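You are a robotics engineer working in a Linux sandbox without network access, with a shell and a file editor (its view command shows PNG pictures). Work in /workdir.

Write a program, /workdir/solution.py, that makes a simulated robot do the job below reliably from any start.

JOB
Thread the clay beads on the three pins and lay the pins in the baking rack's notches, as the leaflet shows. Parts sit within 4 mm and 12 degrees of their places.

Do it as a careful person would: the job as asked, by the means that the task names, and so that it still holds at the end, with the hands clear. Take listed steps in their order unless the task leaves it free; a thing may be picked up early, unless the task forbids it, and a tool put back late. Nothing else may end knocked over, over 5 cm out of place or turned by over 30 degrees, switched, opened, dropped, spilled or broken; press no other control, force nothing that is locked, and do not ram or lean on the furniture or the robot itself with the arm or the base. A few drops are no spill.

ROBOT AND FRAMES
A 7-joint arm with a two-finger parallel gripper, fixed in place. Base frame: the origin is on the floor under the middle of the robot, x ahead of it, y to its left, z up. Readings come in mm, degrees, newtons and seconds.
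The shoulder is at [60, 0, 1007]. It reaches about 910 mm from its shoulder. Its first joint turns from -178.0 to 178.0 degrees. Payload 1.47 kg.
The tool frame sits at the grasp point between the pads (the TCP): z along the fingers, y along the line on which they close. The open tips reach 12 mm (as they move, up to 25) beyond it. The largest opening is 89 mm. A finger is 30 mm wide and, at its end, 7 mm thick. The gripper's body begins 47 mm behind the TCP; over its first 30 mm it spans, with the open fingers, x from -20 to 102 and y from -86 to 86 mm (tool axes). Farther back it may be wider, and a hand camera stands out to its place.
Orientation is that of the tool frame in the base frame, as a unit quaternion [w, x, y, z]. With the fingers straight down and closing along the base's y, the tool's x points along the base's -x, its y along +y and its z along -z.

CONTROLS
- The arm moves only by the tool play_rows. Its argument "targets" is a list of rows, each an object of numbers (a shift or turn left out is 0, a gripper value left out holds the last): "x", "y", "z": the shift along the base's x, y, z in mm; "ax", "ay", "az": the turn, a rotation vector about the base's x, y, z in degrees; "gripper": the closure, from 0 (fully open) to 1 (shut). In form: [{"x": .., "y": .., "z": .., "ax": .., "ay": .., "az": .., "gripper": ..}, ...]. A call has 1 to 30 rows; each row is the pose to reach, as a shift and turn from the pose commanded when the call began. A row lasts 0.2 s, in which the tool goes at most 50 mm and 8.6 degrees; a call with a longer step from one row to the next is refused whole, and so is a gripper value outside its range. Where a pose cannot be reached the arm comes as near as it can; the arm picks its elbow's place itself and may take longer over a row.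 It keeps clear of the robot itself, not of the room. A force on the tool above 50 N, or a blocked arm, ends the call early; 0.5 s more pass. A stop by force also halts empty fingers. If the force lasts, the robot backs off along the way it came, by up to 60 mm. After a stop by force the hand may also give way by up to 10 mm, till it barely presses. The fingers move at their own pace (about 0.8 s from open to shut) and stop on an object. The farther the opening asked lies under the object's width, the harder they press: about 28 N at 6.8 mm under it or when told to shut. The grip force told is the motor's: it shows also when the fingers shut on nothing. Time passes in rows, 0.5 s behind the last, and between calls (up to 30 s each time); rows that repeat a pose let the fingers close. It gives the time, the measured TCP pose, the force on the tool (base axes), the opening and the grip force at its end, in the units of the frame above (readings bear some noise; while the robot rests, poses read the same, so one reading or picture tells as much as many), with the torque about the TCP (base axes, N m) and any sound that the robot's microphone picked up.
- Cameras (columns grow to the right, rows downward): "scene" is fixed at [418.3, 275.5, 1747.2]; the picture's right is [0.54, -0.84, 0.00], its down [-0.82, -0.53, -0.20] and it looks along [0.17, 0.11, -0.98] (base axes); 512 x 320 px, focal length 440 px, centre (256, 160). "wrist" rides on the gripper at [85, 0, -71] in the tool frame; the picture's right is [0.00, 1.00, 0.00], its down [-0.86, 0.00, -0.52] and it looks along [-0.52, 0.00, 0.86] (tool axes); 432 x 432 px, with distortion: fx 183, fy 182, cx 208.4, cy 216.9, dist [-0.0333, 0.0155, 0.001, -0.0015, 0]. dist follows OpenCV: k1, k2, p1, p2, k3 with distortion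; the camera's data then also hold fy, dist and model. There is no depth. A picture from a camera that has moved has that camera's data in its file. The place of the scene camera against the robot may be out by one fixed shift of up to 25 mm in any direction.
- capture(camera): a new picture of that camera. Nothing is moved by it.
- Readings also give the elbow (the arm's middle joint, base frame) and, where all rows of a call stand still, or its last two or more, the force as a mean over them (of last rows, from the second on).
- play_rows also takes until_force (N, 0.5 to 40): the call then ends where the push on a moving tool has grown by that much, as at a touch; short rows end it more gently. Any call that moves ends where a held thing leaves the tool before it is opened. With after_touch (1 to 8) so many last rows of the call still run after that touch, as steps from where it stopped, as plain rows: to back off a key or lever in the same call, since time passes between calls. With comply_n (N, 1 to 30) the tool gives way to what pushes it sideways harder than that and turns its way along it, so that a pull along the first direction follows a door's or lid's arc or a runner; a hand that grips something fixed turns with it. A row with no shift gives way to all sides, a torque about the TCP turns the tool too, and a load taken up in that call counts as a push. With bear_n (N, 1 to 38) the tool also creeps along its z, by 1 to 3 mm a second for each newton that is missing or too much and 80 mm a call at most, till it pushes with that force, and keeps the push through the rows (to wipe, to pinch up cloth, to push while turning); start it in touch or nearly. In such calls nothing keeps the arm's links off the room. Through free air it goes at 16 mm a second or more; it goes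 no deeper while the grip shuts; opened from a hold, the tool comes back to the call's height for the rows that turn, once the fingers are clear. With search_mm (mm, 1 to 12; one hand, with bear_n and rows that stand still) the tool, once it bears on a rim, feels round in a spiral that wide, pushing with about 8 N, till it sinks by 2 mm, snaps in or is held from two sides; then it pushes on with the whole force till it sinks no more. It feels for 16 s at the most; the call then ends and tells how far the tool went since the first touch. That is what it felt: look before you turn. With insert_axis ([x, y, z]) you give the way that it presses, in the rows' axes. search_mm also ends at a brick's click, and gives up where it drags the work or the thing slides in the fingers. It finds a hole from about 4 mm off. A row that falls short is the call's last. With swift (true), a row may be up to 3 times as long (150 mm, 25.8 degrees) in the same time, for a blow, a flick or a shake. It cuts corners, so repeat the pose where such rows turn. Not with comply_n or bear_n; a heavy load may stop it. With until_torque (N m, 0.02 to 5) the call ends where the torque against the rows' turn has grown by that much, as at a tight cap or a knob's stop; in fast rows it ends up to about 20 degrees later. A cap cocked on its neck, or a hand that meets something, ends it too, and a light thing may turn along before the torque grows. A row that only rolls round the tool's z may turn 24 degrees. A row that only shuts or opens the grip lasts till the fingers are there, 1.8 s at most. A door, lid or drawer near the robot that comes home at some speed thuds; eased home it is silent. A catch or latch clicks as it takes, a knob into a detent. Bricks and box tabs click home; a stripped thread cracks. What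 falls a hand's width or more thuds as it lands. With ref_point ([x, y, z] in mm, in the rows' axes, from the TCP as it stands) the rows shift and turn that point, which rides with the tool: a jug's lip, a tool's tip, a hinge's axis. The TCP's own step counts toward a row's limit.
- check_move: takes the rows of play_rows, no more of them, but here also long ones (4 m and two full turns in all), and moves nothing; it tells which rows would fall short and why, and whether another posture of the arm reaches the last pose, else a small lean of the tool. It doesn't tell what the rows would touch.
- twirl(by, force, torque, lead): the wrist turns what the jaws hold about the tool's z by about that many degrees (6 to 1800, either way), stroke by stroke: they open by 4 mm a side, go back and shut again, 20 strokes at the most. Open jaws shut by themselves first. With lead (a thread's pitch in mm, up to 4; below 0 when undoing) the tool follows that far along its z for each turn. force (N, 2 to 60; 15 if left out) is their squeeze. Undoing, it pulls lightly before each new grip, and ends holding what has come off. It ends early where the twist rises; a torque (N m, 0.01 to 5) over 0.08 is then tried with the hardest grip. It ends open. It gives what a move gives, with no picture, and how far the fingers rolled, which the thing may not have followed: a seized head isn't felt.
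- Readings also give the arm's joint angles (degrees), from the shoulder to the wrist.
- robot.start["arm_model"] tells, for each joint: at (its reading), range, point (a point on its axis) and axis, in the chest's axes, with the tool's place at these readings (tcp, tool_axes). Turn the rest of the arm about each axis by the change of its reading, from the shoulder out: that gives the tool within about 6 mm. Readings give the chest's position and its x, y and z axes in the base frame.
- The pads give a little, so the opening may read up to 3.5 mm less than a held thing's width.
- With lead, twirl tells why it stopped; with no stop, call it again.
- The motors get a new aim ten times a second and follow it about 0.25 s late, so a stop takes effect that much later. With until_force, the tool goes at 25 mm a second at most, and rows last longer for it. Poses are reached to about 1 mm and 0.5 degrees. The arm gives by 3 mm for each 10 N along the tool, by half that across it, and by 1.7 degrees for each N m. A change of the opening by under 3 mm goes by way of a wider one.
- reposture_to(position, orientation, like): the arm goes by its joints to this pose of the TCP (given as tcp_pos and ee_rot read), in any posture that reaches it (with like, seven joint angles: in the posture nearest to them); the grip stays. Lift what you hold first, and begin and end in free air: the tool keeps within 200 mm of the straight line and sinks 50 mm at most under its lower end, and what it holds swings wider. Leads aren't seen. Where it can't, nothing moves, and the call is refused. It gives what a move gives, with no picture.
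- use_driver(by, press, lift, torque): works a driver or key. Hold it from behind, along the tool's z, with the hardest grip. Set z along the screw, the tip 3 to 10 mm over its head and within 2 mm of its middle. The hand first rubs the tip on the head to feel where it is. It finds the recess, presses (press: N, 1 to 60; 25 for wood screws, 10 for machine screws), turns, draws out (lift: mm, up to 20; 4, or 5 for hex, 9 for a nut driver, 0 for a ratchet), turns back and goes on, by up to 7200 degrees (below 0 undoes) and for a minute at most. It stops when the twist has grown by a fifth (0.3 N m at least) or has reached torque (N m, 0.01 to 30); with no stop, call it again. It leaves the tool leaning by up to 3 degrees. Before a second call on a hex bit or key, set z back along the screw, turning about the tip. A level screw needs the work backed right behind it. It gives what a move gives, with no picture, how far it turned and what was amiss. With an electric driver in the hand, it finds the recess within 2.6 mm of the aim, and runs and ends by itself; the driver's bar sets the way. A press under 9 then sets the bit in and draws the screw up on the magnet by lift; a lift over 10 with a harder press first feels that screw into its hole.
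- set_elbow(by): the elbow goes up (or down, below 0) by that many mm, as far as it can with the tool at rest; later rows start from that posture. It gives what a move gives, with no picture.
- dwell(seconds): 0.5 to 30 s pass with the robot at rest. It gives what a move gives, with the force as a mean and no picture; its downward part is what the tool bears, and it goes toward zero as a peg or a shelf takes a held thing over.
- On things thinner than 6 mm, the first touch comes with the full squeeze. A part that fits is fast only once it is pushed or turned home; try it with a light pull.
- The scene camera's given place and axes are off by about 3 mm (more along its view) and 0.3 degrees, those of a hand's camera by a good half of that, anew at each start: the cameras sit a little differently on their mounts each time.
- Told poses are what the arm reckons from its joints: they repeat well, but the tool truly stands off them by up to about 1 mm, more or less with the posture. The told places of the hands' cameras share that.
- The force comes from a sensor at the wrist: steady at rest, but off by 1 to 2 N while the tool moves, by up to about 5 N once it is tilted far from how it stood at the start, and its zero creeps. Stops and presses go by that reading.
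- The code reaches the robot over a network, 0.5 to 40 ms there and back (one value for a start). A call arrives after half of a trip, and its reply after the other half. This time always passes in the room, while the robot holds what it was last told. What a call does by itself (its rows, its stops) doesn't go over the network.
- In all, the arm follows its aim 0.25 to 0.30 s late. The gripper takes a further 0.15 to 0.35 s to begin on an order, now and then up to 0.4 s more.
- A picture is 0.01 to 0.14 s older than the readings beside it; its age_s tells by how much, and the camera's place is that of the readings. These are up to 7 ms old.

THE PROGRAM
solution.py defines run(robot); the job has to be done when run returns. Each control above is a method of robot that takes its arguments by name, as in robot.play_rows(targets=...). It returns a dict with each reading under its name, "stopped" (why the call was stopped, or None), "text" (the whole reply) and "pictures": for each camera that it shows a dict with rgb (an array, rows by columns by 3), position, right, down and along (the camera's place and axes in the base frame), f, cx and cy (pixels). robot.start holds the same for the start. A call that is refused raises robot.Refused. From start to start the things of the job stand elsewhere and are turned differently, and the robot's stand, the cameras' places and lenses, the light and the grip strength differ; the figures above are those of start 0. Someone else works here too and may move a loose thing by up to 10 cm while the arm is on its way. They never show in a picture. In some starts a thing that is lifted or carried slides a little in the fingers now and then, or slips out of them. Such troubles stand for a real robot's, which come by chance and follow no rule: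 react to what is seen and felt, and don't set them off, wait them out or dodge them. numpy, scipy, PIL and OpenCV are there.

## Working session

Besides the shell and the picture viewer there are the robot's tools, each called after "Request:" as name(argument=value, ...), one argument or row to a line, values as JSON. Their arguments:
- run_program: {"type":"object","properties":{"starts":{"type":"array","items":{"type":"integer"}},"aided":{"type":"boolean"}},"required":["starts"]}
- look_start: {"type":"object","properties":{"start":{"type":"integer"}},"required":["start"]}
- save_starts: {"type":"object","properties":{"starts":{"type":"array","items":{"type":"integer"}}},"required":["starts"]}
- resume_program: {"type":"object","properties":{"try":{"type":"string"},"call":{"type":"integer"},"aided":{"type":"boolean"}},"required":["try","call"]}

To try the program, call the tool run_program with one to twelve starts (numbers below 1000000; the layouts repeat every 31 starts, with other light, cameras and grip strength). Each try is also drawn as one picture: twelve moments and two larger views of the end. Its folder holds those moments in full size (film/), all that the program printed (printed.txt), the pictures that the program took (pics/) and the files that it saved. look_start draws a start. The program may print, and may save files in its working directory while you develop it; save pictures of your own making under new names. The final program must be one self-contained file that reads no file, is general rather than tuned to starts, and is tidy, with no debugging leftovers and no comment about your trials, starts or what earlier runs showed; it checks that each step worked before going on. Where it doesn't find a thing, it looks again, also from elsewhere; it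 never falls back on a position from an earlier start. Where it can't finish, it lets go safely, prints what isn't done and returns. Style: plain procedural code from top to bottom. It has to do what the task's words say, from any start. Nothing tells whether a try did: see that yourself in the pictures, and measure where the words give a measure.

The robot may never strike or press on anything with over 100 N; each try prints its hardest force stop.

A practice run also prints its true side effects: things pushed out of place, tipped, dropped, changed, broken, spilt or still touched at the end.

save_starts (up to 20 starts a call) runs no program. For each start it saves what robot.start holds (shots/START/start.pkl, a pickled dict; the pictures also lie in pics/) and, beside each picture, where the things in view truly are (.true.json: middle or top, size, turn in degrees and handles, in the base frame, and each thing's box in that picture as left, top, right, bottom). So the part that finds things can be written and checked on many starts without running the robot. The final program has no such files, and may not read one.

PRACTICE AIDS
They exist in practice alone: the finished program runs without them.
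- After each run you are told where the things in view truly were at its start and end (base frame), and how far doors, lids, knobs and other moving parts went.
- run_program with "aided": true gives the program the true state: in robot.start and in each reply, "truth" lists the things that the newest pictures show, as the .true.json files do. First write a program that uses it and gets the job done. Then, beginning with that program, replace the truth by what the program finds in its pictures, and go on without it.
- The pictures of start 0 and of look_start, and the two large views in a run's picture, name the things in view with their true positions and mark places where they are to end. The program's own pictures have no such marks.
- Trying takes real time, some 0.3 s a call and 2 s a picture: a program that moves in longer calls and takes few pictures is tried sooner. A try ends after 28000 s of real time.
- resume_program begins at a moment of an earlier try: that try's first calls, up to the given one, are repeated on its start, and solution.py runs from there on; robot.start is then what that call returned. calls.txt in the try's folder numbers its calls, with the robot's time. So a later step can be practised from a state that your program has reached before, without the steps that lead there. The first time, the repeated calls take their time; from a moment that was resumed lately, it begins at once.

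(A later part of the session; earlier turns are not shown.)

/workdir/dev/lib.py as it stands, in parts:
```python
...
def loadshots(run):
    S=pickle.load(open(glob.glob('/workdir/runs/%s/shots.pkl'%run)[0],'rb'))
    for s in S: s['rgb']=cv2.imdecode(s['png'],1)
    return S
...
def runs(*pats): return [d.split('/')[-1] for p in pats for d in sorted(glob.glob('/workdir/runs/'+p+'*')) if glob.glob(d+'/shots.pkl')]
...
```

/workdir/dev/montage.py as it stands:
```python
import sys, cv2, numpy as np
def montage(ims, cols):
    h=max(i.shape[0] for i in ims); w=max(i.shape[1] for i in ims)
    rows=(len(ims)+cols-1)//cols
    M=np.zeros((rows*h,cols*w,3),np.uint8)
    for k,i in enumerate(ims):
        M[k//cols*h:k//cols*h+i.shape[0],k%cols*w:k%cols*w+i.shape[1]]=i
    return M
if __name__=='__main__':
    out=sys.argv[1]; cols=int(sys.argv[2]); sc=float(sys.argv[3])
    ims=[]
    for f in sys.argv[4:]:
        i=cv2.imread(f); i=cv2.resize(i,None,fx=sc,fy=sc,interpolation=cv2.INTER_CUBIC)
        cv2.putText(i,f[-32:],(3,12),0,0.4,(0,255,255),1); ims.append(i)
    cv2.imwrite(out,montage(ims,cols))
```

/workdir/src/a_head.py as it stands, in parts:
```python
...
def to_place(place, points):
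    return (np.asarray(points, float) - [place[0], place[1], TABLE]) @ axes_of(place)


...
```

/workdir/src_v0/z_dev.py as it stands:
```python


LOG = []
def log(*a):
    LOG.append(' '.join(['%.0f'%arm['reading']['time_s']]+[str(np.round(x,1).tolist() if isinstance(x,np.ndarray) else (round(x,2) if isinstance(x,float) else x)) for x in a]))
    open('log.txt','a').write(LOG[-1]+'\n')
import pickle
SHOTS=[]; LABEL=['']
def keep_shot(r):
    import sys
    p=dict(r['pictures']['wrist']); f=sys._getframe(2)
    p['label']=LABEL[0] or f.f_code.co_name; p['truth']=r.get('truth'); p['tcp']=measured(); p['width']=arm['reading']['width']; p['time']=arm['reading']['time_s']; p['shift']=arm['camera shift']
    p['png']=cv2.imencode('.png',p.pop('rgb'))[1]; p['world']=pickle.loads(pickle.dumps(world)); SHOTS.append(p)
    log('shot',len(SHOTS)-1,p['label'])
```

```bash
cd /workdir && cat src/f_beads.py src/g_track.py
```

```text
# ---------------------------------------------------------------- finding beads

def rings(view, centres, radii):
    """The pixels of rings round points, square to the line of sight: [point, ring, way round, 2]."""
    sight = centres - view["position"]
    across = np.cross(sight, view["down"])
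    upward = np.cross(sight, across)
    middle = project(view, centres)
    spokes = [project(view, centres + way / np.linalg.norm(way, axis=1, keepdims=True)) - middle
              for way in (across, upward)]
    turns = np.radians(np.arange(0.0, 360.0, 22.5))[:, None]
    circle = spokes[0][:, None] * np.cos(turns) + spokes[1][:, None] * np.sin(turns)
    return middle[:, None, None] + np.reshape(radii, (-1, 1, 1)) * circle[:, None]


def ball_score(values):
    """How well a tint fills a bead's outline and ends there, from its values on two rings inside and two outside."""
    steps = np.sort(np.nan_to_num(np.minimum(values[:, :2].mean(1) - values[:, 2:].mean(1), 1.0)), axis=1)
    return 0.5 * steps[:, 2:6].mean(1) + 0.5 * steps.mean(1)


def on_top(view, image, centres):
    """Nearly the least value that an image has on the top faces of upright beads at these points."""
    ring = np.array([5.8 * heading(turn) for turn in range(0, 360, 45)]) + UP * BEAD_LENGTH / 2.0
    values = sample(image, project(view, centres[:, None] + ring))
    return np.where(np.isfinite(values).all(1), np.sort(values, axis=1)[:, 1], np.nan)


def hole_depth(view, centre):
    """How much darker a bead's hole is than its top, near 0 if none shows, and the bead's middle under it."""
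    centres = centre + grid((-3.5, -3.5, 0), (3.5, 3.5, 0), 0.5).reshape(-1, 3)
    light = np.log(view["rgb"].max(-1))
    holes = sample(light, project(view, centres + UP * BEAD_LENGTH / 2.0))
    depths = np.nan_to_num(on_top(view, light, centres) - holes)
    return depths.max(), middle_of_top(centres, depths, 2.5)


def in_sight(view, points):
    """Which points on the table a view shows well enough to find a bead there."""
    sight = points - view["position"]
    steep = -sight[:, 2] > 0.68 * np.linalg.norm(sight, axis=1)
    shown = np.isfinite(sample(view["rgb"][..., 0], project(view, points)))
    boxes = room_boxes()[:3] + block_boxes(world["block"]) + rack_boxes(world["rack"])
    return steep & shown & ~hidden(view, points, [(middle, axes, half + 4.0) for middle, axes, half in boxes])


def beads_in(view):
    """The beads that a view shows on the table. One that shows no hole may lie on its side, or be no bead."""
    points, inside = table_points(BEAD_LENGTH / 2.0, 3.0)
    points = points[inside]
    points = points[in_sight(view, points)]
    pixels, found = rings(view, points, (5.5, 8.0, 13.0, 15.5)), []
    for colour in BEAD_COLOURS if len(points) else ():
        tint = tinted(view, colour)
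        values = sample(tint, pixels)
        scores = ball_score(values)
        if colour == "white":
            around = np.sort(np.nan_to_num(values[:, 3], nan=-9.0), axis=1)[:, -3]
            scores = np.fmax(scores, np.minimum(on_top(view, tint, points) - around, 0.5))
            scores[np.median(sample(view["hsv"][..., 1], pixels[:, 0]), axis=1) > 0.2] = 0.0
        while scores.max() > 0.35:
            score, centre = scores.max(), middle_of_top(points, scores, 12.0)
            hole, under_hole = hole_depth(view, centre)
            upright, sureness = hole > 0.3, score + np.clip(hole, 0.0, 1.0)
            if sureness > 0.85 or colour != "white":
                found.append({"colour": colour, "centre": under_hole if upright else centre, "upright": upright,
                              "sureness": sureness})
            scores[np.linalg.norm(points - centre, axis=1) < 16.0] = -1.0
    return found


def held_bead(view, hold):
    """Where the held bead's middle is in the tool frame, near hold, and how clearly its hole shows."""
    image = softened(view["whole"], 0.6)
    ways = np.array([np.cross(UP @ view["tool axes"], [0.0, 1.0, 0.0]), [0.0, 1.0, 0.0]])

    def score(shifts):
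        centres = (hold + shifts @ ways) @ view["tool axes"].T + view["tool"]
        hole, outline = (np.tanh(np.linalg.norm(np.diff(sample(image, pixels), axis=1)[:, 0], axis=-1) / 0.25)
                         for pixels in (rings(view, centres + UP * BEAD_LENGTH / 2.0, (1.6, 3.7)),
                                        rings(view, centres, (9.0, 11.5))))
        return np.sort(hole, axis=1)[:, :12].mean(1) + 0.7 * outline[:, [2, 3, 4, 5, 6, 10, 11, 12, 13, 14]].mean(1)

    shifts = grid((-9, -2.4), (9, 2.4), 0.3).reshape(-1, 2)
    scores = score(shifts)
    return hold + middle_of_top(shifts, scores, 1.5) @ ways, scores.max()


def wire_tip(views, hole, lowest):
    """The tip of the pin that stands in a hole, from its wire above a height, and how clearly that shows."""
    foot = from_place(world["block"], [0.0, hole, 0.0])
    heights = np.linspace(lowest, STANDING_TIP - 3.0, 24)
    shifts = grid((-7, -7, 0), (7, 7, 0), 0.25).reshape(-1, 3)
    wires = foot + heights[:, None] * UP + shifts[:, None] * (heights[:, None] / STANDING_TIP)
    scores, clearness = -0.004 * (shifts ** 2).sum(1), []
    for view in views:
        across = 3.3 * heading(azimuth_of(foot - view["position"]) + 90.0)
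        image = softened(view["rgb"], 0.5)
        left, middle, right = (sample(image, project(view, wires + way * across)) for way in (-1, 0, 1))
        steps = [np.linalg.norm(np.nan_to_num(middle - side).reshape(len(shifts), 8, 3, 3).mean(2), axis=-1)
                 for side in (left, right)]
        ridge = np.tanh(np.minimum(*steps) / 0.25).mean(1)
        scores = scores + ridge
        clearness.append(ridge)
    clear = min(ridge[scores.argmax()] - np.median(ridge) for ridge in clearness)
    return foot + STANDING_TIP * UP + middle_of_top(shifts, scores, 2.0), clear


def lying_axis(view, centre):
    """The azimuth of a lying bead's hole, up to half a turn: it runs across the bead's stripes."""
    offsets = grid((-7.5, -7.5, 0), (7.5, 7.5, 0), 0.5)[:, :, 0]
    radii = np.linalg.norm(offsets, axis=-1)
    skin = centre + offsets + UP * np.sqrt(np.maximum(105.0 - radii ** 2, 0.0))[..., None]
    light = np.nan_to_num(sample(np.log(view["rgb"].min(-1)), project(view, skin)))
    slopes = np.array(np.gradient(light - cv2.GaussianBlur(light, (0, 0), 3.0)))[:, radii < 6.5]
    return azimuth_of(np.linalg.eigh(slopes @ slopes.T)[1][:, -1])


# ---------------------------------------------------------------- measuring a pin in the rack

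def along_pin(view, notch, xs, radius, turns):
    """The pixels of lines along a laid pin, turned about its axis from the side that faces the camera."""
    camera = to_place(world["rack"], view["position"])
    turns = np.radians(turns) + np.arctan2(camera[1] - notch, camera[2] - LYING_AXIS)
    ways = np.column_stack([0.0 * turns, np.sin(turns), np.cos(turns)])
    axis = np.array([[x, notch, LYING_AXIS] for x in xs])
    return project(view, from_place(world["rack"], axis[:, None] + radius * ways))


def colour_share(view, colour, pixels):
    """How much of a bead's colour these pixels have, from 0 to 1."""
    if colour == "white":
        return np.exp(-(sample(view["hsv"][..., 1], pixels) / 0.3) ** 4)
    return sample(tinted(view, colour), pixels)


def laid_beads(view, notch, colours):
    """The x of the beads on a laid pin, from their colours and two stripes each, and how clearly they show."""
    xs = np.arange(-55.0, 55.0, 0.25)
    skin = along_pin(view, notch, xs, 9.0, (-30, -15, 0, 15, 30))

    def at(profile, *offsets):
        return np.array([np.interp(xs + offset, xs, profile) for offset in offsets])

    light = sample(np.log(view["rgb"].min(-1)), skin).mean(1)
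    ridge = np.nan_to_num(light - at(light, -1.7, 1.7).mean(0))
    scores = []
    for colour in colours:
        stripes = at(np.tanh(ridge / (-0.2 if colour == "white" else 0.4)), -4.3, 4.3)
        share = at(np.nan_to_num(colour_share(view, colour, skin).mean(1)), -7.5, -1.0, 1.0, 7.5)
        scores.append((stripes.min(0) + stripes.mean(0) + 1.0) * share.mean(0) / 3.0)
    triples = grid((-40, 19, 19), (5, 36, 36), 0.5).reshape(-1, 3).cumsum(1)
    triples = triples[triples[:, 2] < RACK_WALL_X - BEAD_LENGTH / 2.0 + 2.0]
    each = np.column_stack([np.interp(triples[:, k], xs, scores[k]) for k in range(3)])
    return middle_of_top(triples, each.sum(1), 1.2), each[each.sum(1).argmax()].min()


def laid_handle(view, notch):
    """How far a laid pin lies off its place along its length, from its handle, and how clearly that shows."""
    xs, shifts = np.arange(-115.0, -10.0, 0.25), np.arange(-25.0, 25.0, 0.25)
    sides = [sample(tinted(view, "wood"), along_pin(view, notch, xs, 6.0, (turn - 20, turn, turn + 20))).mean(1)
             for turn in (0, 180)]
    wood = np.nan_to_num(np.minimum(*sides))
    outer, inner = HANDLE_XS
    probes = ((outer - 1.5, -0.2), (outer + 1.5, 0.2), ((outer + inner) / 2.0, 0.2),
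              (inner - 1.5, 0.6), (inner + 1.5, -0.6))
    scores = sum(weight * np.interp(shifts + x, xs, wood) for x, weight in probes)
    return middle_of_top(shifts[:, None], scores, 3.0)[0], scores.max()


# ---------------------------------------------------------------- keeping track of things

def views_from(robot, spots, distance, turn=0.0):
    """One by one, views from over each of these spots that the arm can get to."""
    for spot in spots:
        if go_to_look(robot, spot, distance, turn):
            yield look(robot)


def lookouts():
    return list(from_place(world["mat"], [(-150, 130, 0), (40, 130, 0), (40, -170, 0), (-150, -170, 0)]))


def search_views(robot, last=None):
    """One by one, views of where a thing last was, of the whole table, and closer ones of its parts."""
    yield from views_from(robot, ([] if last is None else [np.r_[last[:2], TABLE]]) + lookouts(), 300.0)
    spots = [(x, y * way, 0) for x, way in ((60, 1), (-110, -1), (-280, 1)) for y in (-250, -85, 85, 250)]
    yield from views_from(robot, from_place(world["mat"], spots), 230.0, turn=40.0)


def note_beads(view):
    """Bring the list of loose beads up to date with a view."""
    def outdated(bead):
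        centre = bead["centre"][None]
        return (np.linalg.norm(centre - view["position"]) < 330.0 and in_sight(view, centre)[0]
                and np.isfinite(sample(view["rgb"], rings(view, centre, (13.0,)))).all())

    beads = beads_in(view) + [bead for bead in world["beads"] if not outdated(bead)]
    world["beads"] = []
    for bead in sorted(beads, key=lambda bead: -bead["sureness"]):
        if all(np.linalg.norm(bead["centre"] - other["centre"]) > 15.0 for other in world["beads"]):
            world["beads"].append(bead)


def forget(bead):
    world["beads"] = [other for other in world["beads"] if other is not bead]


def has_moved(view, name):
    """Whether a view shows that the block or the rack is no longer where it was."""
    fit, half = (fit_block, BLOCK_HALF) if name == "block" else (fit_rack, RACK_HALF)
    outline = from_place(world[name], rim(half, BLOCK_TOP, 20.0)[:, 0])
    sight = outline - view["position"]
    shown = np.isfinite(sample(view["rgb"][..., 0], project(view, outline)))
    if np.mean(shown & (-sight[:, 2] > 0.45 * np.linalg.norm(sight, axis=1))) < 0.5:
        return False
    place, quality = fit([view], world[name])
    change = place - world[name]
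    moved = quality < 0.14 or np.linalg.norm(change[:2]) > 5.0 or abs(change[2]) > 3.0
    log("MOVED" if moved else "still", name, change, float(quality), true_error(name))  # DEV
    return moved


def find(robot, name):
    """Search for the block or the rack."""
    last = world.get(name)
    for view in search_views(robot, last):
        place = rough_block([view]) if name == "block" else rough_rack([view])
        if place is not None:
            if name == "block" and last is not None:
                place[2] = last[2] + wrap(2.0 * (place[2] - last[2])) / 2.0
            world[name] = place
            log("FOUND", name, place, true_error(name))  # DEV
            if "block" in world and "rack" in world:
                note_beads(view)
            return
    raise GiveUp(f"the {name} is nowhere to be seen")


def find_mat(robot):
    """Find the mat in the first pictures, or else in new ones from higher up."""
    pictures = robot.start["pictures"]
    views = [view_of(pictures["scene"]), hand_view(pictures["wrist"], arm["reading"]["width"])]
    for _ in range(3):
        world["mat"] = rough_mat(views)
        if world["mat"] is not None:
            return
        move(robot, [shifted(arm["pose"], 50.0 * UP - 30.0 * heading(outward(arm["pose"])))])
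        views = [view_of(robot.capture(camera="scene")["pictures"]["scene"]), look(robot)]
    raise GiveUp("the mat is nowhere to be seen")


def survey(robot):
    """Find the mat, the leaflet, the block, the rack and the beads."""
    find_mat(robot)
    world["leaflet"] = fit_leaflet([])
    leave_start(robot)
    views = [look(robot)]
    world["mat"] = fit_mat(views, world["mat"])
    world["leaflet"] = fit_leaflet(views)
    views += views_from(robot, lookouts(), 310.0)
    arm["camera shift"] = camera_shift(views)
    for view in views:
        view["position"] = view["position"] + view["tool axes"] @ arm["camera shift"]
    world["mat"] = fit_mat(views, world["mat"])
    world["leaflet"] = fit_leaflet(views)
    for name, place in (("block", rough_block(views)), ("rack", rough_rack(views))):
        if place is None:
            find(robot, name)
        else:
            world[name] = place
    for view in views:
        note_beads(view)
    log_survey()  # DEV
```

```bash
cd /workdir && cat src/h_beads.py src/z_dev.py dev/mk.sh dev/final.py dev/x_drop4.py; ls runs | tail -30
```

```text
# ---------------------------------------------------------------- handling beads

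def bead_hold(lean):
    """Where the fingers take an upright bead: near the corner of their tips, which stays clear of the table."""
    inset = 8.0 / (np.cos(np.radians(lean)) + np.sin(np.radians(lean)))
    return np.array([inset - FINGER_HALF_WIDTH, 0.0, FINGER_TIP - inset])


def from_above(pose):
    return [raised(pose, 50.0), pose]


def bead_grips(bead):
    """Poses in which to take a bead, the handiest first. The camera then looks down the hole of an upright one."""
    options = sorted(itertools.product(range(-130, 131, 10), (45, 50, 40, 55, 35, 60, 30)),
                     key=lambda o: abs(o[0]) + 6.0 * abs(o[1] - 45))
    centre = bead["centre"]
    return (tool_pose(centre, bead_hold(lean), outward(centre) + aside, lean) for aside, lean in options)


def go_over_bead(robot, colour, last, in_vain):
    """Bring the hand over a bead of a colour, and give the bead and its grip.

    The search for one begins near last. Places that were tried in vain are passed over and added to.
    """
    views = search_views(robot, last)
    while True:
        for bead in world["beads"]:
            if bead["colour"] == colour and all(np.linalg.norm(bead["centre"] - other) > 10.0 for other in in_vain):
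                pose = reach(robot, bead_grips(bead), from_above, 8.0, but=[bead])
                if pose is not None:
                    return bead, pose
                in_vain.append(bead["centre"])
        view = next(views, None)
        if view is None:
            raise GiveUp(f"no {colour} bead is to be seen where the hand can get at it")
        log("SEARCH", colour)  # DEV
        note_beads(view)


def take_bead(robot, bead, pose):
    """From over a bead, go down, grip it and lift it. Tells whether the fingers hold it."""
    forget(bead)
    down = move(robot, [raised(pose, 25.0)], step=10.0) and move(robot, [pose], step=5.0, touch=5.0)
    taken = down and grip(robot, 18.0, 23.0 if bead["upright"] else 26.0)
    if not taken:
        log("MISSED")  # DEV
        set_opening(robot, BEAD_OPENING)
    move(robot, [raised(pose, 50.0)])
    return taken


def put_down(robot, hold, lean):
    """Set what the fingers hold on a free spot of the mat, and let go of it."""
    spots = from_place(world["mat"], grid((-150, -200, 10), (50, 200, 10), 40.0).reshape(-1, 3))
    spots = sorted(spots, key=lambda spot: np.linalg.norm(spot - (arm["pose"][:3] + 2.0 * rest_pose()[:3]) / 3.0))
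    poses = (tool_pose(spot, hold, outward(spot) + aside, lean) for aside in (0, 45, -45, 90, -90) for spot in spots)
    pose = reach(robot, poses, from_above, 35.0)
    if pose is None:
        raise GiveUp("there is no room to put down what the fingers hold")
    log("PUT DOWN")  # DEV
    if move(robot, [raised(pose, 14.0)], step=5.0, touch=4.0):
        move(robot, [raised(pose, -3.0)], step=1.0, touch=4.0)
    set_opening(robot, BEAD_OPENING)
    move(robot, [raised(pose, 50.0)], step=10.0)


def stand_up(robot, bead, axis):
    """Take a lying bead along its hole, tip the hand, and set the bead on its end.

    Where the hand cannot take it so, it only brings it to a freer spot. Tells whether the hand got at it.
    """
    hold, out = np.array([-7.4, 0.0, 21.0]), outward(bead["centre"])
    asides = sorted((wrap(axis - out), wrap(axis + 180.0 - out)), key=abs)
    poses = [tool_pose(bead["centre"] + UP, hold, out + aside + off, lean)
             for off in (0, 12, -12) for aside in asides for lean in (60, -14, 50)]
    pose = reach(robot, poses, from_above, 6.0, but=[bead])
    log("STAND UP", axis, pose)  # DEV
    if pose is None:
        pose = reach(robot, bead_grips(bead), from_above, 6.0, but=[bead])
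        if pose is not None and take_bead(robot, bead, pose):
            put_down(robot, bead_hold(pose[4]), pose[4])
    elif take_bead(robot, bead, pose):
        put_down(robot, hold, -18.0 if pose[4] > 0.0 else 62.0)
    return pose is not None


def fetch_bead(robot, colour, last):
    """Pick up a bead of a colour, upright. Gives the lean of the hand that holds it."""
    set_opening(robot, BEAD_OPENING)
    in_vain = []
    for _ in range(12):
        planned, pose = go_over_bead(robot, colour, last, in_vain)
        last = planned["centre"]
        view = look(robot)
        moved = [name for name in ("block", "rack") if has_moved(view, name)]
        for name in moved:
            find(robot, name)
        if moved:
            continue
        note_beads(view)
        bead = min(world["beads"], key=lambda bead: np.linalg.norm(bead["centre"] - last), default=None)
        if bead is None or bead["colour"] != colour or np.linalg.norm(bead["centre"] - last) > 10.0:
            log("GONE", colour, last)  # DEV
            if planned["sureness"] < 1.2:
                in_vain.append(last)
            continue
        log("bead", colour, float(bead["sureness"]), bead["centre"] - last, true_error(colour + " clay bead", bead["centre"]))  # DEV
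        pose = shifted(pose, bead["centre"] - last)
        if not bead["upright"]:
            if not stand_up(robot, bead, lying_axis(view, bead["centre"])):
                in_vain.append(bead["centre"])
            last = arm["pose"][:3]
        elif room_on(from_above(pose), hand_balls(BEAD_OPENING), obstacles([bead])) > 0.0:
            if take_bead(robot, bead, pose):
                return pose[4]
            note_beads(look(robot))
    raise GiveUp(f"the fingers get no hold of a {colour} bead")


def sight_pin(robot, hole, lean):
    """Look at a standing pin from two sides. Gives its tip, the azimuth from which to get at it, and the views."""
    stack = STANDING_COLLAR + BEAD_LENGTH * len(world["standing"][hole])

    def way_to(pose):
        sides = [shifted(pose, 25.0 * UP + 85.0 * heading(pose[3] + aside)) for aside in (145.0, -145.0)]
        return sides + [raised(pose, 25.0), raised(pose, stack + 7.0 - STANDING_TIP)]

    for _ in range(5):
        tip = from_place(world["block"], [0.0, hole, STANDING_TIP])
        asides = sorted(range(-130, 131, 10), key=lambda aside: abs(abs(aside) - 35) + 15 * (aside > 0))
        poses = [tool_pose(tip, bead_hold(lean), outward(tip) + aside, lean) for aside in asides]
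        pose = reach(robot, poses, way_to, 10.0, but=[hole], opening=BEAD_OPENING)
        if pose is None:
            return None
        views = [look(robot)]
        if not has_moved(views[0], "block") and move(robot, [way_to(pose)[1]]):
            views.append(look(robot))
            if not has_moved(views[1], "block"):
                world["block"] = fit_block(views, world["block"])[0]
                tip = from_place(world["block"], [0.0, hole, STANDING_TIP])
                seen, clearness = wire_tip(views, hole, min(max(stack + 8.0, 95.0), 125.0))
                log("wire", seen - tip, float(clearness), true_error("baking pin", tip + 0.6 * (clearness > 0.1) * (seen - tip) - 68 * UP))  # DEV
                return tip + (0.6 if clearness > 0.1 else 0.0) * (seen - tip), pose[3], views
        find(robot, "block")
    raise GiveUp("the block does not stay in one place")


def lower_to_seat(robot, pose, depth):
    """Lower a held bead past the pose at its pin's tip. Tells whether it came to bear at about that depth."""
    for _ in range(3):
        move(robot, [raised(pose, 7.0 - depth)], step=5.0, touch=4.0)
        sunk = pose[2] - arm["pose"][2]
        if sunk > depth - 9.0:
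            return not move(robot, [raised(pose, -13.0 - depth)], step=1.0, touch=4.0)
        log("EARLY STOP", sunk, depth)  # DEV
        if sunk < 0.0:
            break
        move(robot, [raised(arm["pose"], 2.0)])
    return False


def thread_bead(robot, hole, lean):
    """Put the held bead on a standing pin. Tells whether it is on; if not, the fingers still hold it."""
    depth = STANDING_TIP - STANDING_COLLAR - BEAD_LENGTH * (len(world["standing"][hole]) + 0.5)
    for offset in [np.zeros(3)] * 2 + [2.5 * heading(turn) for turn in (0, 180, 90, 270)]:
        sighted = sight_pin(robot, hole, lean)
        if sighted is None:
            return False
        tip, azimuth, views = sighted
        hold, clearness = held_bead(views[-1], bead_hold(lean))
        log("held", hold - bead_hold(lean), float(clearness), true_error("clay bead", views[-1]["tool"] + views[-1]["tool axes"] @ hold))  # DEV
        if clearness < 0.55:
            return False
        pose = tool_pose(tip + offset, hold, azimuth, lean)
        seated = move(robot, [raised(pose, 25.0), raised(pose, 18.0)]) and lower_to_seat(robot, pose, depth)
        log("THREAD" if seated else "NOT THREADED", arm["pose"][2] - pose[2] + depth)  # DEV
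        if seated:
            set_opening(robot, BEAD_OPENING)
        move(robot, [raised(pose, 25.0)], step=15.0)
        if seated:
            return True
    return False


def add_bead(robot, hole, colour):
    """Fetch a bead of a colour and thread it on a standing pin."""
    last = None
    for _ in range(5):
        try:
            lean = fetch_bead(robot, colour, last)
            if thread_bead(robot, hole, lean):
                world["standing"][hole].append(colour)
                return
            put_down(robot, bead_hold(lean), lean)
        except Slipped:
            print(f"The {colour} bead slipped out of the fingers.")
            log("SLIPPED bead", arm["reading"]["text"][:300])  # DEV
        last = arm["pose"][:3]
    raise GiveUp(f"the {colour} bead does not go on its pin")


import pickle, sys, traceback
SHOTS=[]; LABEL=['']; LOGFILE=[None]
def fmt(x):
    if isinstance(x,np.ndarray): return str(np.round(x.astype(float),1).tolist())
    if isinstance(x,(float,np.floating)): return '%.2f'%x
    return str(x)
def log(*a):
    open('log.txt','a').write(' '.join(['%.0f'%arm['reading']['time_s']]+[fmt(x) for x in a]).replace('\n',' | ')+'\n')
def keep_shot(r):
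    p=dict(r['pictures']['wrist']); names=[]; f=sys._getframe(2)
    while f and f.f_code.co_name!='run': names.append(f.f_code.co_name); f=f.f_back
    names=[n for n in names if n not in('views_from','search_views')]
    p['label']=LABEL[0] or '<'.join(names[:2]); p['truth']=r.get('truth'); p['tcp']=measured(); p['width']=arm['reading']['width']; p['time']=arm['reading']['time_s']; p['shift']=arm['camera shift']
    p['png']=cv2.imencode('.png',p.pop('rgb'))[1]; p['world']=pickle.loads(pickle.dumps(world)); SHOTS.append(p)
    log('shot',len(SHOTS)-1,p['label'])
def last_truth(name,near=None,back=1):
    c=[t for s in SHOTS[:-back-1:-1] for t in (s['truth'] or []) if name in t['name']]
    if near is not None: c.sort(key=lambda t:np.linalg.norm(np.array(t['centre'])-near))
    return c[0] if c else None
def true_error(name,at=None,back=1):
    t=last_truth(name,at,back)
    if t is None: return 'err ?'
    if at is not None: return 'err %s tilt %s'%(fmt(at-t['centre']),t['tilt'])
    sym=180 if name=='block' else 360
    return 'err '+fmt(np.r_[world[name][:2]-t['centre'][:2],(world[name][2]-t['yaw']+sym/2)%sym-sym/2])
def true_laid(notch):
    t=last_truth('rack')
    if t is None: return ''
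    P=[(u['name'],to_place([*t['centre'][:2],t['yaw']],u['centre'])) for u in SHOTS[-1]['truth']]
    return 'true %s %s'%(fmt(np.array([p[0]+13 for n,p in P if 'baking pin' in n and abs(p[1]-notch)<12 and abs(p[0])<45])),fmt(np.sort([p[0] for n,p in P if 'clay' in n and abs(p[1]-notch)<12 and abs(p[0])<45])))
def log_survey():
    L=last_truth('bead leaflet',back=9)
    if L: log('leaflet err',world['leaflet']-np.r_[np.array(L['centre'][:2])-96.5*heading(L['yaw']+90)[:2],L['yaw']+90])
    log('SURVEY block',true_error('block',back=9),'rack',true_error('rack',back=9),'beads',[(b['colour'][:2]+('' if b['upright'] else '?'),round(float(b['sureness']),1)) for b in world['beads']])
def judge(robot):
    look(robot); t=last_truth('rack',back=4)
    if t is None: return log('JUDGE no rack')
    seen={}
    for s in SHOTS[-3:]:
        for u in s['truth']:
            p=to_place([*t['centre'][:2],t['yaw']],u['centre']); seen[(u['name'],round(p[1]/50),round(p[0]/22) if 'clay' in u['name'] else 0)]=p
    worst=0
    for y,cols in LEAFLET:
        for name,goal in [('baking pin',(-13,y,34))]+[(c+' clay bead',(x,y,33)) for c,x in zip(cols,BEAD_XS)]:
            worst=max(worst,min([np.linalg.norm(p-goal) for k,p in seen.items() if k[0]==name],default=99))
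    log('JUDGE','OK' if worst<4 else 'BAD',float(worst))
real_run=run
def run(robot):
    try:
        real_run(robot)
        if robot.start.get('truth'): judge(robot)
    except Exception: log('CRASH',traceback.format_exc()); raise
    finally: pickle.dump(SHOTS,open('shots.pkl','wb'))
#!/bin/bash
cd /workdir; cat src/[a-y]_*.py src/z_dev.py "$@" > solution.py; python -m pyflakes solution.py 2>/dev/null | head
"""Build the final solution.py and lint it."""
import ast,glob,re,builtins,sys
text=''.join(open(f).read() for f in sorted(glob.glob('/workdir/src/[a-y]_*.py')))
text=''.join(l for l in text.splitlines(True) if not l.rstrip().endswith('# DEV'))
text=text.replace('except robot.Refused as refusal:','except robot.Refused:')
text=re.sub(r'\n{4,}','\n\n\n',text).rstrip()+'\n'
open(sys.argv[1] if len(sys.argv)>1 else '/workdir/solution.py','w').write(text)
tree=ast.parse(text)
loads=[n.id for n in ast.walk(tree) if isinstance(n,ast.Name) and isinstance(n.ctx,ast.Load)]
top=set()
for n in tree.body:
    if isinstance(n,(ast.FunctionDef,ast.ClassDef)): top.add(n.name)
    elif isinstance(n,ast.Assign): top|={t.id for x in n.targets for t in ast.walk(x) if isinstance(t,ast.Name)}
    elif isinstance(n,(ast.Import,ast.ImportFrom)): top|={a.asname or a.name for a in n.names}
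print('unused top:',sorted(t for t in top if t not in loads and t!='run'))
for f in tree.body:
    if isinstance(f,ast.FunctionDef):
        st={n.id for n in ast.walk(f) if isinstance(n,ast.Name) and isinstance(n.ctx,ast.Store)}|{a.arg for n in ast.walk(f) if isinstance(n,ast.arguments) for a in n.args}
        st|={n.name for n in ast.walk(f) if isinstance(n,(ast.FunctionDef,ast.ExceptHandler)) and n.name and n is not f}
        ld={n.id for n in ast.walk(f) if isinstance(n,ast.Name) and isinstance(n.ctx,ast.Load)}
        if st-ld-{'_'}: print('unused in',f.name,st-ld-{'_'})
        und=ld-st-top-set(dir(builtins))
        if und: print('UNDEFINED in',f.name,und)
        sh=(st&top)
        if sh: print('shadows in',f.name,sh)
print('lines',text.count('\n'),'long:',[i+1 for i,l in enumerate(text.splitlines()) if len(l)>120])

def run(robot):
    read_start(robot); world.clear(); world.update(beads=[], laid=[], standing={hole: [] for hole in HOLE_YS})
    try:
        survey(robot); set_opening(robot,BEAD_OPENING)
        for bead,aside in zip(sorted(world['beads'],key=lambda b:np.linalg.norm(b['centre']-SHOULDER))[:3],(-88,88,-100)):
            pose=reach(robot,[tool_pose(bead['centre']+UP,np.array([-7.4,0,21.0]),outward(bead['centre'])+a,60) for a in (aside,-aside)],from_above,6.0,but=[bead])
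            log('DROP test',pose)
            if pose is not None and take_bead(robot,bead,pose):
                put_down(robot,np.array([-7.4,0,21.0]),-18.0); log('DROP done'); note_beads(look(robot))
    except Exception: log('CRASH',traceback.format_exc()[-300:])
    finally: pickle.dump(SHOTS,open('shots.pkl','wb'))
042_start237
042_start238
042_start239
042_start240
043_start241
043_start242
043_start243
043_start244
043_start245
043_start246
043_start247
043_start248
043_start249
043_start250
043_start251
043_start252
044_start250
045_start250
045_start5
045_start9
046_start5
047_start1
047_start3
047_start39
047_start42
047_start5
047_start6
048_start39
048_start42
048_start5
```

```bash
cd /workdir && ls runs/045_start5 runs/045_start5/film | head -40; tail -40 runs/045_start5/log.txt | cut -c1-220; cat runs/045_start5/printed.txt; cat dev/lib.py; cat dev/x_lift.py
```

```text
runs/045_start5:
calls.txt
film
film.png
log.txt
pics
printed.txt
shots.pkl
solution.py

runs/045_start5/film:
00_0s.png
01_31s.png
02_68s.png
03_90s.png
04_129s.png
05_165s.png
06_232s.png
07_288s.png
08_401s.png
09_496s.png
10_645s.png
11_682s.png
652 at [642.4, 21.2, 980.0, 2.1, 75.0, 0.0] [-0.4, -0.1, 0.3, -0.0, 0.0, 0.0] [2.0, 18.0, -0.0, 143.0, -0.0, -56.0, 0.0] [0.0, -0.7, -1.4] 38.00 
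652 leg [-18.0, 16.0, -0.0, 124.0, 0.0, 30.0, -0.0]
654 at [567.1, -165.0, 838.4, -18.0, 11.0, 0.0] [-0.2, -0.6, 0.3, 0.1, 0.1, 0.1] [-16.0, 16.0, -2.0, 124.0, 1.0, 30.0, -1.0] [0.6, -0.5, -1.4] 38.00 
654 reached [567.1, -165.0, 838.4, -18.0, 11.0, 0.0] 25.28
655 shot 80 sight_rack<move_pin
655 still rack [0.4, -0.1, -0.0] 0.37 err [1.1, -1.0, -0.8]
655 leg [-7.0, 18.0, -0.0, 121.0, 0.0, 31.0, -0.0]
656 at [602.7, -64.7, 838.4, -6.8, 11.0, 0.0] [0.5, -0.0, 0.2, -0.2, 0.0, 0.2] [-9.0, 18.0, 2.0, 121.0, -1.0, 31.0, 1.0] [0.7, -0.5, -1.2] 38.00 
656 reached [602.7, -64.7, 838.4, -6.8, 11.0, 0.0] 25.07
658 shot 81 sight_rack<move_pin
658 still rack [-0.6, 0.1, 0.1] 0.42 err [1.1, -1.0, -0.8]
658 rack [606.8, -108.8, 71.3] err [0.8, -0.8, -0.8]
658 leg [19.0, 19.0, -0.0, 109.0, -62.0, 42.0, 101.0]
660 at [674.3, 109.0, 931.3, -37.9, 45.0, 0.0] [-0.4, 0.3, -0.3, -0.1, 0.1, -0.2] [21.0, 19.0, -2.0, 109.0, -61.0, 42.0, 101.0] [-0.1, -0.8, -1.8] 38.00 
660 reached [699.2, 27.7, 906.3, -37.9, 45.0, 0.0] 90.95
662 shot 82 sight_pin<take_pin
662 still block [0.2, -0.0, 0.2] 0.41 err [2.9, -1.1, -0.1]
663 at [614.4, 32.1, 931.3, -37.9, 45.0, 0.0] [-0.4, 0.2, -0.4, 0.1, 0.0, -0.1] [17.0, 6.0, -6.0, 126.0, -68.0, 34.0, 104.0] [0.3, -0.4, -1.2] 38.00 
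664 shot 83 sight_pin<take_pin
664 still block [-0.8, -0.1, -0.2] 0.51 err [2.9, -1.1, -0.1]
664 wire [-5.6, -6.2, 0.0] 0.01 err [-52.6, 11.5, 53.0] tilt 105
666 grip 20.00 20.00 0.10 [0.4, -0.5, -1.4]
666 leg [10.0, 12.0, -3.0, 135.0, -34.0, -11.0, 52.0]
667 at [622.2, 130.9, 901.3, -3.3, 39.9, 15.8] [0.2, 0.2, 0.3, 0.1, 0.1, 0.1] [8.0, 12.0, -2.0, 135.0, -31.0, -11.0, 49.0] [0.5, -0.5, -1.6] 20.00 
667 leg [2.0, 18.0, 0.0, 143.0, 0.0, -56.0, -0.0]
669 at [641.9, 21.2, 980.0, 2.1, 75.0, 0.0] [-0.6, -0.2, -0.5, -0.0, -0.2, 0.0] [2.0, 18.0, 0.0, 143.0, 0.0, -56.0, 0.0] [0.3, -0.9, -2.0] 20.00 
669 leg [2.0, 30.0, 0.0, 141.0, 0.0, -66.0, -0.0]
670 at [641.9, 21.2, 916.9, 2.1, 75.0, 0.0] [0.4, -0.1, 0.2, -0.0, -0.1, 0.0] [2.0, 30.0, 0.0, 140.0, 0.0, -66.0, -0.0] [0.4, -0.5, -1.8] 20.00 
670 reached [691.9, 23.0, 891.9, 2.1, 75.0, 0.0] 92.14
673 at [691.9, 23.0, 891.9, 2.1, 75.0, 0.0] [-0.2, 0.2, 0.1, -0.0, -0.2, 0.0] [2.0, 39.0, 0.0, 129.0, 0.0, -63.0, -0.0] [0.5, -0.7, -1.8] 20.00 
674 grip 0.00 0.00 22.70 [0.1, -0.6, -1.7]
674 MISSED pin
675 grip 20.00 20.00 0.00 [0.5, -0.6, -2.1]
677 at [641.9, 21.2, 916.9, 2.1, 75.0, 0.0] [-0.4, -0.2, -0.3, -0.2, -0.2, 0.0] [2.0, 30.0, 0.0, 141.0, 0.0, -66.0, -0.0] [0.4, -0.4, -1.8] 20.00 
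679 grip 38.00 38.00 0.20 [0.6, -0.6, -1.8]
679 leg [-13.0, -23.0, -0.0, 136.0, -0.0, 37.0, 0.0]
681 at [517.3, -108.7, 1060.0, -13.4, 30.0, 0.0] [-0.6, -0.2, 0.7, -0.1, 0.4, -0.0] [-12.0, -23.0, -1.0, 136.0, -1.0, 37.0, 1.0] [0.4, -0.2, -1.3] 38.00 
681 reached [517.3, -108.7, 1060.0, -13.4, 30.0, 0.0] 245.88
682 shot 84 judge
682 JUDGE BAD 191.40
The pin slipped out of the fingers.
The pin slipped out of the fingers.
Stopped: the fingers get no hold of the pin
Done: the pin with orange, purple, white in its notches
Done: the pin with blue, yellow, green in its notches
Not done: the pin with red, white, red in its notches
import sys,pickle,glob,json,numpy as np,cv2
sys.path.insert(0,'/workdir/dev')
from montage import montage
src=''.join(open(f).read() for f in sorted(glob.glob('/workdir/src/[a-y]_*.py')))
exec(compile(src,'/workdir/src/all','exec'))
def log(*a): pass
def start_of(s): return pickle.load(open(f'/workdir/shots/{s}/start.pkl','rb'))
def truth_of(s):
    out={}
    for c in ('scene','wrist'):
        t=json.load(open(f'/workdir/shots/{s}/pics/000_{c}.true.json'))
        t=t if isinstance(t,list) else t.get('things',t.get('truth'))
        for x in t: out[(x['name'],tuple(x['centre']))]=x
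    return list(out.values())
def loadshots(run):
    S=pickle.load(open(glob.glob('/workdir/runs/%s/shots.pkl'%run)[0],'rb'))
    for s in S: s['rgb']=cv2.imdecode(s['png'],1)
    return S
def bgr(rgb,gain=1.3): return np.ascontiguousarray(np.clip(np.nan_to_num(rgb)*gain,0,255).astype(np.uint8)[:,:,::-1])
def text(im,t,at=(3,12)): cv2.putText(im,str(t),at,0,0.45,(0,255,255),1); return im
def save(ims,cols,name='a.png'): cv2.imwrite('/workdir/view/'+name,montage(ims,cols))
np.set_printoptions(suppress=True,precision=1,linewidth=200)
arm['camera shift']=np.zeros(3)
def V(s): return hand_view(s,s['width'])
def T(tr,name,near=None):
    c=[t for t in tr if name in t['name']]
    if near is not None: c.sort(key=lambda t:np.linalg.norm(np.array(t['centre'])-near))
    return c[0] if c else None
def runs(*pats): return [d.split('/')[-1] for p in pats for d in sorted(glob.glob('/workdir/runs/'+p+'*')) if glob.glob(d+'/shots.pkl')]
def calibrate(S):
    arm['camera shift']=np.zeros(3); arm['camera shift']=camera_shift([V(s) for s in S if s['width']>87][:6]); return arm['camera shift']
def draw(im,view,place,edges,col,sc=1,off=(0,0)):
    for a,b in (project(view,from_place(place,edges))-off+0.5)*sc-0.5:
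        if np.abs([a,b]).max()<3000: cv2.line(im,tuple((a*16).astype(int).tolist()),tuple((b*16).astype(int).tolist()),col,1,cv2.LINE_AA,4)
    return im
def place(t): return np.array([*t['centre'][:2],t['yaw']])
def diff(p,t,sym=360): return None if p is None else np.r_[p[:2]-t[:2],(p[2]-t[2]+sym/2)%sym-sym/2]

def real_run(robot):
    read_start(robot); world.clear()
    world.update(beads=[], standing={hole: [] for hole in HOLE_YS}, laid=[], settled=set())
    survey(robot); notch,colours=LEAFLET[0]; hole=nearest_pin()
    for c in colours: add_bead(robot,hole,c)
    rng=np.random.default_rng(int(abs(world['rack'][0])*10))
    pose=None
    for k in range(40):
        try:
            if pose is None:
                off=np.zeros(3); step=12.0
                if take_pin(robot,hole,notch) is None: log('LIFT gone'); break
                pose=raised(arm['pose'],-75.0); at=pose
            else:
                off=rng.uniform(-2.5,2.5,3); step=(12.0,4.0)[k%2]
                at=shifted(pose,axes_of([0,0,pose[3]])@off)
                move(robot,[at],step=3.0)
                if not grip(robot,2.0,6.0): log('LIFT gone'); break
                move(robot,[raised(at,75.0)],step=step)
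            log('LIFT ok',k,step,off)
            move(robot,[raised(at,25.0)],step=15.0)
            if not move(robot,[raised(at,1.0)],step=4.0,touch=5.0): log('LIFT backstop',arm['pose'][2]-at[2])
            set_opening(robot,PIN_OPENING)
        except Slipped:
            log('LIFT SLIP',k,step,off,arm['pose'][2]); pose=None; set_opening(robot,BEAD_OPENING)
def judge(robot): pass
```

View /workdir/runs/045_start5/film/11_682s.png

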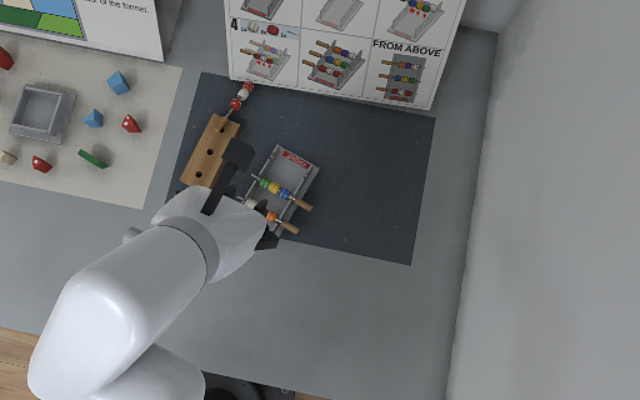

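```bash
cd /workdir && cat > dev/f1.py <<'E'
from lib import *
for r in runs('045_start5','047_','030_'):
    S=loadshots(r)
    s=S[-1]
    pins=[t for t in (s['truth'] or []) if 'baking pin' in t['name']]
    odd=[t for t in pins if t['tilt']>20]
    rack=s['world'].get('rack')
    for t in odd:
        p=to_place(rack,t['centre'])
        if abs(p[0]+13)<8 and abs(p[2]-34)<4: continue
        print(r,len(S),t, 'block frame',to_place(s['world']['block'],t['centre']))
        for u in s['truth']:
            if 'clay' in u['name'] and np.linalg.norm(np.array(u['centre'])-t['centre'])<90: print('   ',u['name'],np.array(u['centre'])-t['centre'],u['tilt'])
E
python3 dev/f1.py
```

```text
045_start5 85 {'name': 'baking pin', 'centre': [757.0, 12.0, 765.0], 'size': [12.0, 12.0, 136.0], 'yaw': -103.0, 'tilt': 105, 'foot_top_z': [740.0, 789.0]} block frame [  -0.3 -103.8   25. ]
    red clay bead [ 5. -1. -3.] 105
    red clay bead [ 51. -14. -15.] 103
    white clay bead [ 32.  -9. -10.] 105
047_start6 18 {'name': 'baking pin', 'centre': [647.0, -64.0, 777.0], 'size': [12.0, 12.0, 136.0], 'yaw': -72.0, 'tilt': 88, 'foot_top_z': [767.0, 788.0]} block frame [22.3 14.3 37. ]
    orange clay bead [-9. -2.  1.] 88
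    purple clay bead [12.  3.  1.] 86
    white clay bead [36.  9.  1.] 88
030_start11 28 {'name': 'baking pin', 'centre': [652.0, 104.0, 749.0], 'size': [12.0, 12.0, 136.0], 'yaw': -54.0, 'tilt': 87, 'foot_top_z': [739.0, 759.0]} block frame [-97.9  16.1   9. ]
    orange clay bead [0. 0. 1.] 87
    purple clay bead [17. 12.  1.] 86
    white clay bead [35. 26.  1.] 87
    medium red clay log [-27.  54.  11.] 0
030_start13 28 {'name': 'baking pin', 'centre': [651.0, -2.0, 777.0], 'size': [12.0, 12.0, 136.0], 'yaw': 117.0, 'tilt': 87, 'foot_top_z': [765.0, 789.0]} block frame [-24.8  16.   37. ]
    blue clay bead [-8. -3.  1.] 87
    yellow clay bead [12.  5.  1.] 85
    green clay bead [38. 17.  2.] 87
030_start16 28 {'name': 'baking pin', 'centre': [631.0, 6.0, 764.0], 'size': [12.0, 12.0, 136.0], 'yaw': 58.0, 'tilt': 105, 'foot_top_z': [740.0, 789.0]} block frame [66.4 49.6 24. ]
    red clay bead [ 1. 33. -9.] 105
    red clay bead [  9.  85. -14.] 86
    white clay bead [  2.  53. -13.] 105
030_start3 28 {'name': 'baking pin', 'centre': [538.0, -9.0, 748.0], 'size': [12.0, 12.0, 136.0], 'yaw': -57.0, 'tilt': 88, 'foot_top_z': [738.0, 759.0]} block frame [-39.2 127.4   8. ]
    red clay bead [-61. -37.   2.] 89
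    white clay bead [-43. -27.   2.] 87
    red clay bead [-25. -16.   2.] 87
030_start7 28 {'name': 'baking pin', 'centre': [559.0, -17.0, 764.0], 'size': [12.0, 12.0, 136.0], 'yaw': 121.0, 'tilt': 102, 'foot_top_z': [743.0, 785.0]} block frame [-75.4  48.4  24. ]
    blue clay bead [-1. -4. -2.] 102
    yellow clay bead [ -2. -24.  -6.] 102
    green clay bead [ -4. -43.  -9.] 102
030_start9 28 {'name': 'baking pin', 'centre': [617.0, 7.0, 764.0], 'size': [12.0, 12.0, 136.0], 'yaw': -10.0, 'tilt': 106, 'foot_top_z': [738.0, 791.0]} block frame [ 52.1 -95.6  24. ]
    blue clay bead [-8. -9. -4.] 106
    yellow clay bead [-20. -24.  -9.] 106
    green clay bead [-32. -39. -13.] 106
```

```bash
cd /workdir
for f in $(grep -l "SLIPPED pin" runs/*/log.txt); do echo "== $f"; grep -n -E "wire|SLIPPED pin|MISSED pin" $f | grep -B1 -A1 "SLIPPED pin" | cut -c1-210; done; echo; grep -B3 -A12 "LIFT SLIP" runs/047_start6/log.txt | cut -c1-170 | tail -32; grep -h "LIFT SLIP" runs/047*/log.txt
```

```text
== runs/019_start22/log.txt
151:133 wire [-0.2, 0.6, 0.0] 0.25 err [0.2, -0.5, 0.0] tilt 0
161:146 SLIPPED pin time_s: 145.6 | tcp_pos: [549.5, 61.7, 967.1] | ee_rot: [-0.036, 0.792, 0.048, 0.608] | contact_force: [-0.6, -0.1, 0.2] | wrist_torque: [0.0, 0.02, 0.0] | width: 0.0 | gripper_force: 22.9 |
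184:161 wire [2.2, 6.2, 0.0] -0.08 err [7.1, 1.5, -18.0] tilt 0
== runs/020_start14/log.txt
380:328 wire [-0.4, 0.4, 0.0] 0.32 err [-0.9, 0.6, 0.0] tilt 0
390:340 SLIPPED pin time_s: 340.0 | tcp_pos: [613.1, 46.0, 966.6] | ee_rot: [-0.025, 0.793, 0.034, 0.608] | contact_force: [0.7, 0.0, -0.3] | wrist_torque: [-0.01, -0.05, -0.02] | width: 0.0 | gripper_force: 19
413:357 wire [-0.2, 1.1, 0.0] 0.36 err [-0.7, 0.9, 0.0] tilt 0
== runs/020_start19/log.txt
175:152 wire [0.1, -0.9, 0.0] 0.13 err [-0.2, -0.4, 0.0] tilt 0
186:164 SLIPPED pin time_s: 164.0 | tcp_pos: [488.4, 72.6, 966.1] | ee_rot: [0.032, 0.793, -0.04, 0.607] | contact_force: [1.0, 0.5, 0.7] | wrist_torque: [-0.02, 0.12, -0.09] | width: 0.0 | gripper_force: 23.0 
209:180 wire [0.4, -1.1, 0.0] 0.20 err [-0.0, -0.5, 0.0] tilt 0
== runs/036_start39/log.txt
155:145 wire [0.2, -1.2, 0.0] 0.26 err [-0.2, -0.0, 0.0] tilt 0
167:158 SLIPPED pin time_s: 158.0 | tcp_pos: [602.1, 2.2, 967.0] | ee_rot: [-0.001, 0.794, 0.001, 0.608] | contact_force: [-2.8, 0.8, 1.2] | wrist_torque: [-0.02, 0.07, -0.12] | width: 0.0 | gripper_force: 22.6
193:178 wire [-0.4, -1.9, 0.0] 0.16 err [0.3, -0.4, 0.0] tilt 0
205:191 SLIPPED pin time_s: 190.7 | tcp_pos: [601.5, 1.9, 954.4] | ee_rot: [-0.002, 0.793, 0.0, 0.609] | contact_force: [-2.2, 0.7, 1.2] | wrist_torque: [-0.03, 0.11, -0.1] | width: 0.0 | gripper_force: 22.6 | 
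232:210 wire [0.7, -1.6, 0.0] 0.18 err [-0.0, -0.2, 0.0] tilt 0
== runs/036_start42/log.txt
374:321 wire [-0.7, 1.5, 0.0] 0.30 err [0.7, 0.5, 0.0] tilt 0
386:334 SLIPPED pin time_s: 333.8 | tcp_pos: [654.1, 5.7, 947.6] | ee_rot: [-0.001, 0.792, 0.006, 0.61] | contact_force: [1.0, 0.7, 0.8] | wrist_torque: [-0.03, 0.18, -0.14] | width: 0.0 | gripper_force: 22.9 |
413:351 wire [-0.6, 1.2, 0.0] 0.38 err [0.6, 0.3, 0.0] tilt 0
== runs/045_start5/log.txt
622:524 wire [-1.7, 0.9, 0.0] 0.39 err [1.4, -1.2, 0.0] tilt 0
634:537 SLIPPED pin time_s: 536.7 | tcp_pos: [691.3, 23.3, 953.9] | ee_rot: [-0.01, 0.792, 0.014, 0.61] | contact_force: [0.1, -0.5, -0.4] | wrist_torque: [0.07, -0.14, 0.05] | width: 0.0 | gripper_force: 20.7 
659:552 wire [-1.0, 1.0, 0.0] 0.42 err [0.5, -0.9, 0.0] tilt 0
671:565 SLIPPED pin time_s: 565.1 | tcp_pos: [690.6, 23.1, 966.6] | ee_rot: [-0.012, 0.794, 0.014, 0.608] | contact_force: [-0.1, -0.5, -1.6] | wrist_torque: [0.08, -0.23, 0.06] | width: 0.0 | gripper_force: 22
692:581 wire [-5.6, -6.0, 0.0] 0.00 err [-52.8, 11.3, 53.0] tilt 105

194 at [568.1, -73.1, 891.2, -8.1, 75.0, 0.0] [0.5, 0.3, -0.1, -0.1, 0.0, -0.1] [-7.0, 32.0, -1.0, 152.0, 0.0, -78.0, 1.0] [1.2, -2.1, 1.1] 20.00 
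196 grip 0.00 3.60 25.50 [1.1, -1.8, 1.2]
198 SHORT [568.1, -73.1, 966.2, -8.1, 75.0, 0.0] [0.1, 0.0, -0.8, -0.1, 0.0, 0.0] [-7.0, 14.0, -2.0, 156.0, 0.0, -65.0, 0.0] [1.5, -1.6, 0.7] 0.00 stopped in row 7: the h
198 LIFT SLIP 6 12.00 [0.7, -1.0, -0.8] 965.40
200 grip 38.00 38.00 0.00 [1.3, -1.5, 0.4]
200 leg [2.0, 4.0, -1.0, 144.0, -21.0, -18.0, 37.0]
202 at [605.1, 65.1, 931.9, -6.1, 45.7, 16.9] [0.4, -0.0, 0.7, 0.1, 0.1, 0.0] [-8.0, 4.0, 10.0, 144.0, -18.0, -18.0, 34.0] [0.0, -1.1, 0.9] 38.00 
202 leg [15.0, -9.0, 0.0, 126.0, -52.0, 53.0, 93.0]
204 at [564.7, 15.9, 1040.0, -48.1, 45.0, 0.0] [0.5, -0.8, 0.6, -0.0, 0.0, 0.1] [13.0, -9.0, 2.0, 126.0, -52.0, 53.0, 93.0] [1.6, -1.3, 0.8] 38.00 
204 leg [14.0, 0.0, 0.0, 133.0, -65.0, 43.0, 110.0]
205 at [564.7, 15.9, 931.3, -48.1, 45.0, 0.0] [0.4, 0.0, -0.2, 0.1, -0.1, -0.2] [12.0, 0.0, 2.0, 132.0, -65.0, 44.0, 110.0] [1.4, -1.2, 0.8] 38.00 
205 reached [574.9, -68.5, 906.3, -48.1, 45.0, 0.0] 18.78
206 shot 16 sight_pin<take_pin
206 still block [0.6, 1.4, 2.6] 0.21 err [0.0, -0.8, 0.4]
207 at [492.1, -49.3, 931.3, -48.1, 45.0, 0.0] [0.3, -0.2, -0.4, 0.2, -0.2, -0.1] [7.0, -15.0, -3.0, 149.0, -70.0, 37.0, 107.0] [1.4, -0.9, 0.8] 38.00 
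208 shot 17 sight_pin<take_pin
184 LIFT SLIP 4 12.00 [-0.8, -1.8, -0.0] 949.50
244 LIFT SLIP 10 12.00 [-0.5, 2.2, -2.5] 964.20
152 LIFT SLIP 1 4.00 [-2.2, 0.0, -0.6] 916.70
414 LIFT SLIP 26 12.00 [-0.9, -0.6, 1.8] 952.90
183 LIFT SLIP 4 12.00 [-0.2, 1.6, 1.0] 967.82
235 LIFT SLIP 8 12.00 [-1.8, -1.4, -1.4] 965.10
396 LIFT SLIP 23 4.00 [-0.8, -1.1, 0.4] 924.10
426 LIFT SLIP 25 4.00 [1.0, -1.8, -0.2] 915.50
198 LIFT SLIP 6 12.00 [0.7, -1.0, -0.8] 965.40
```

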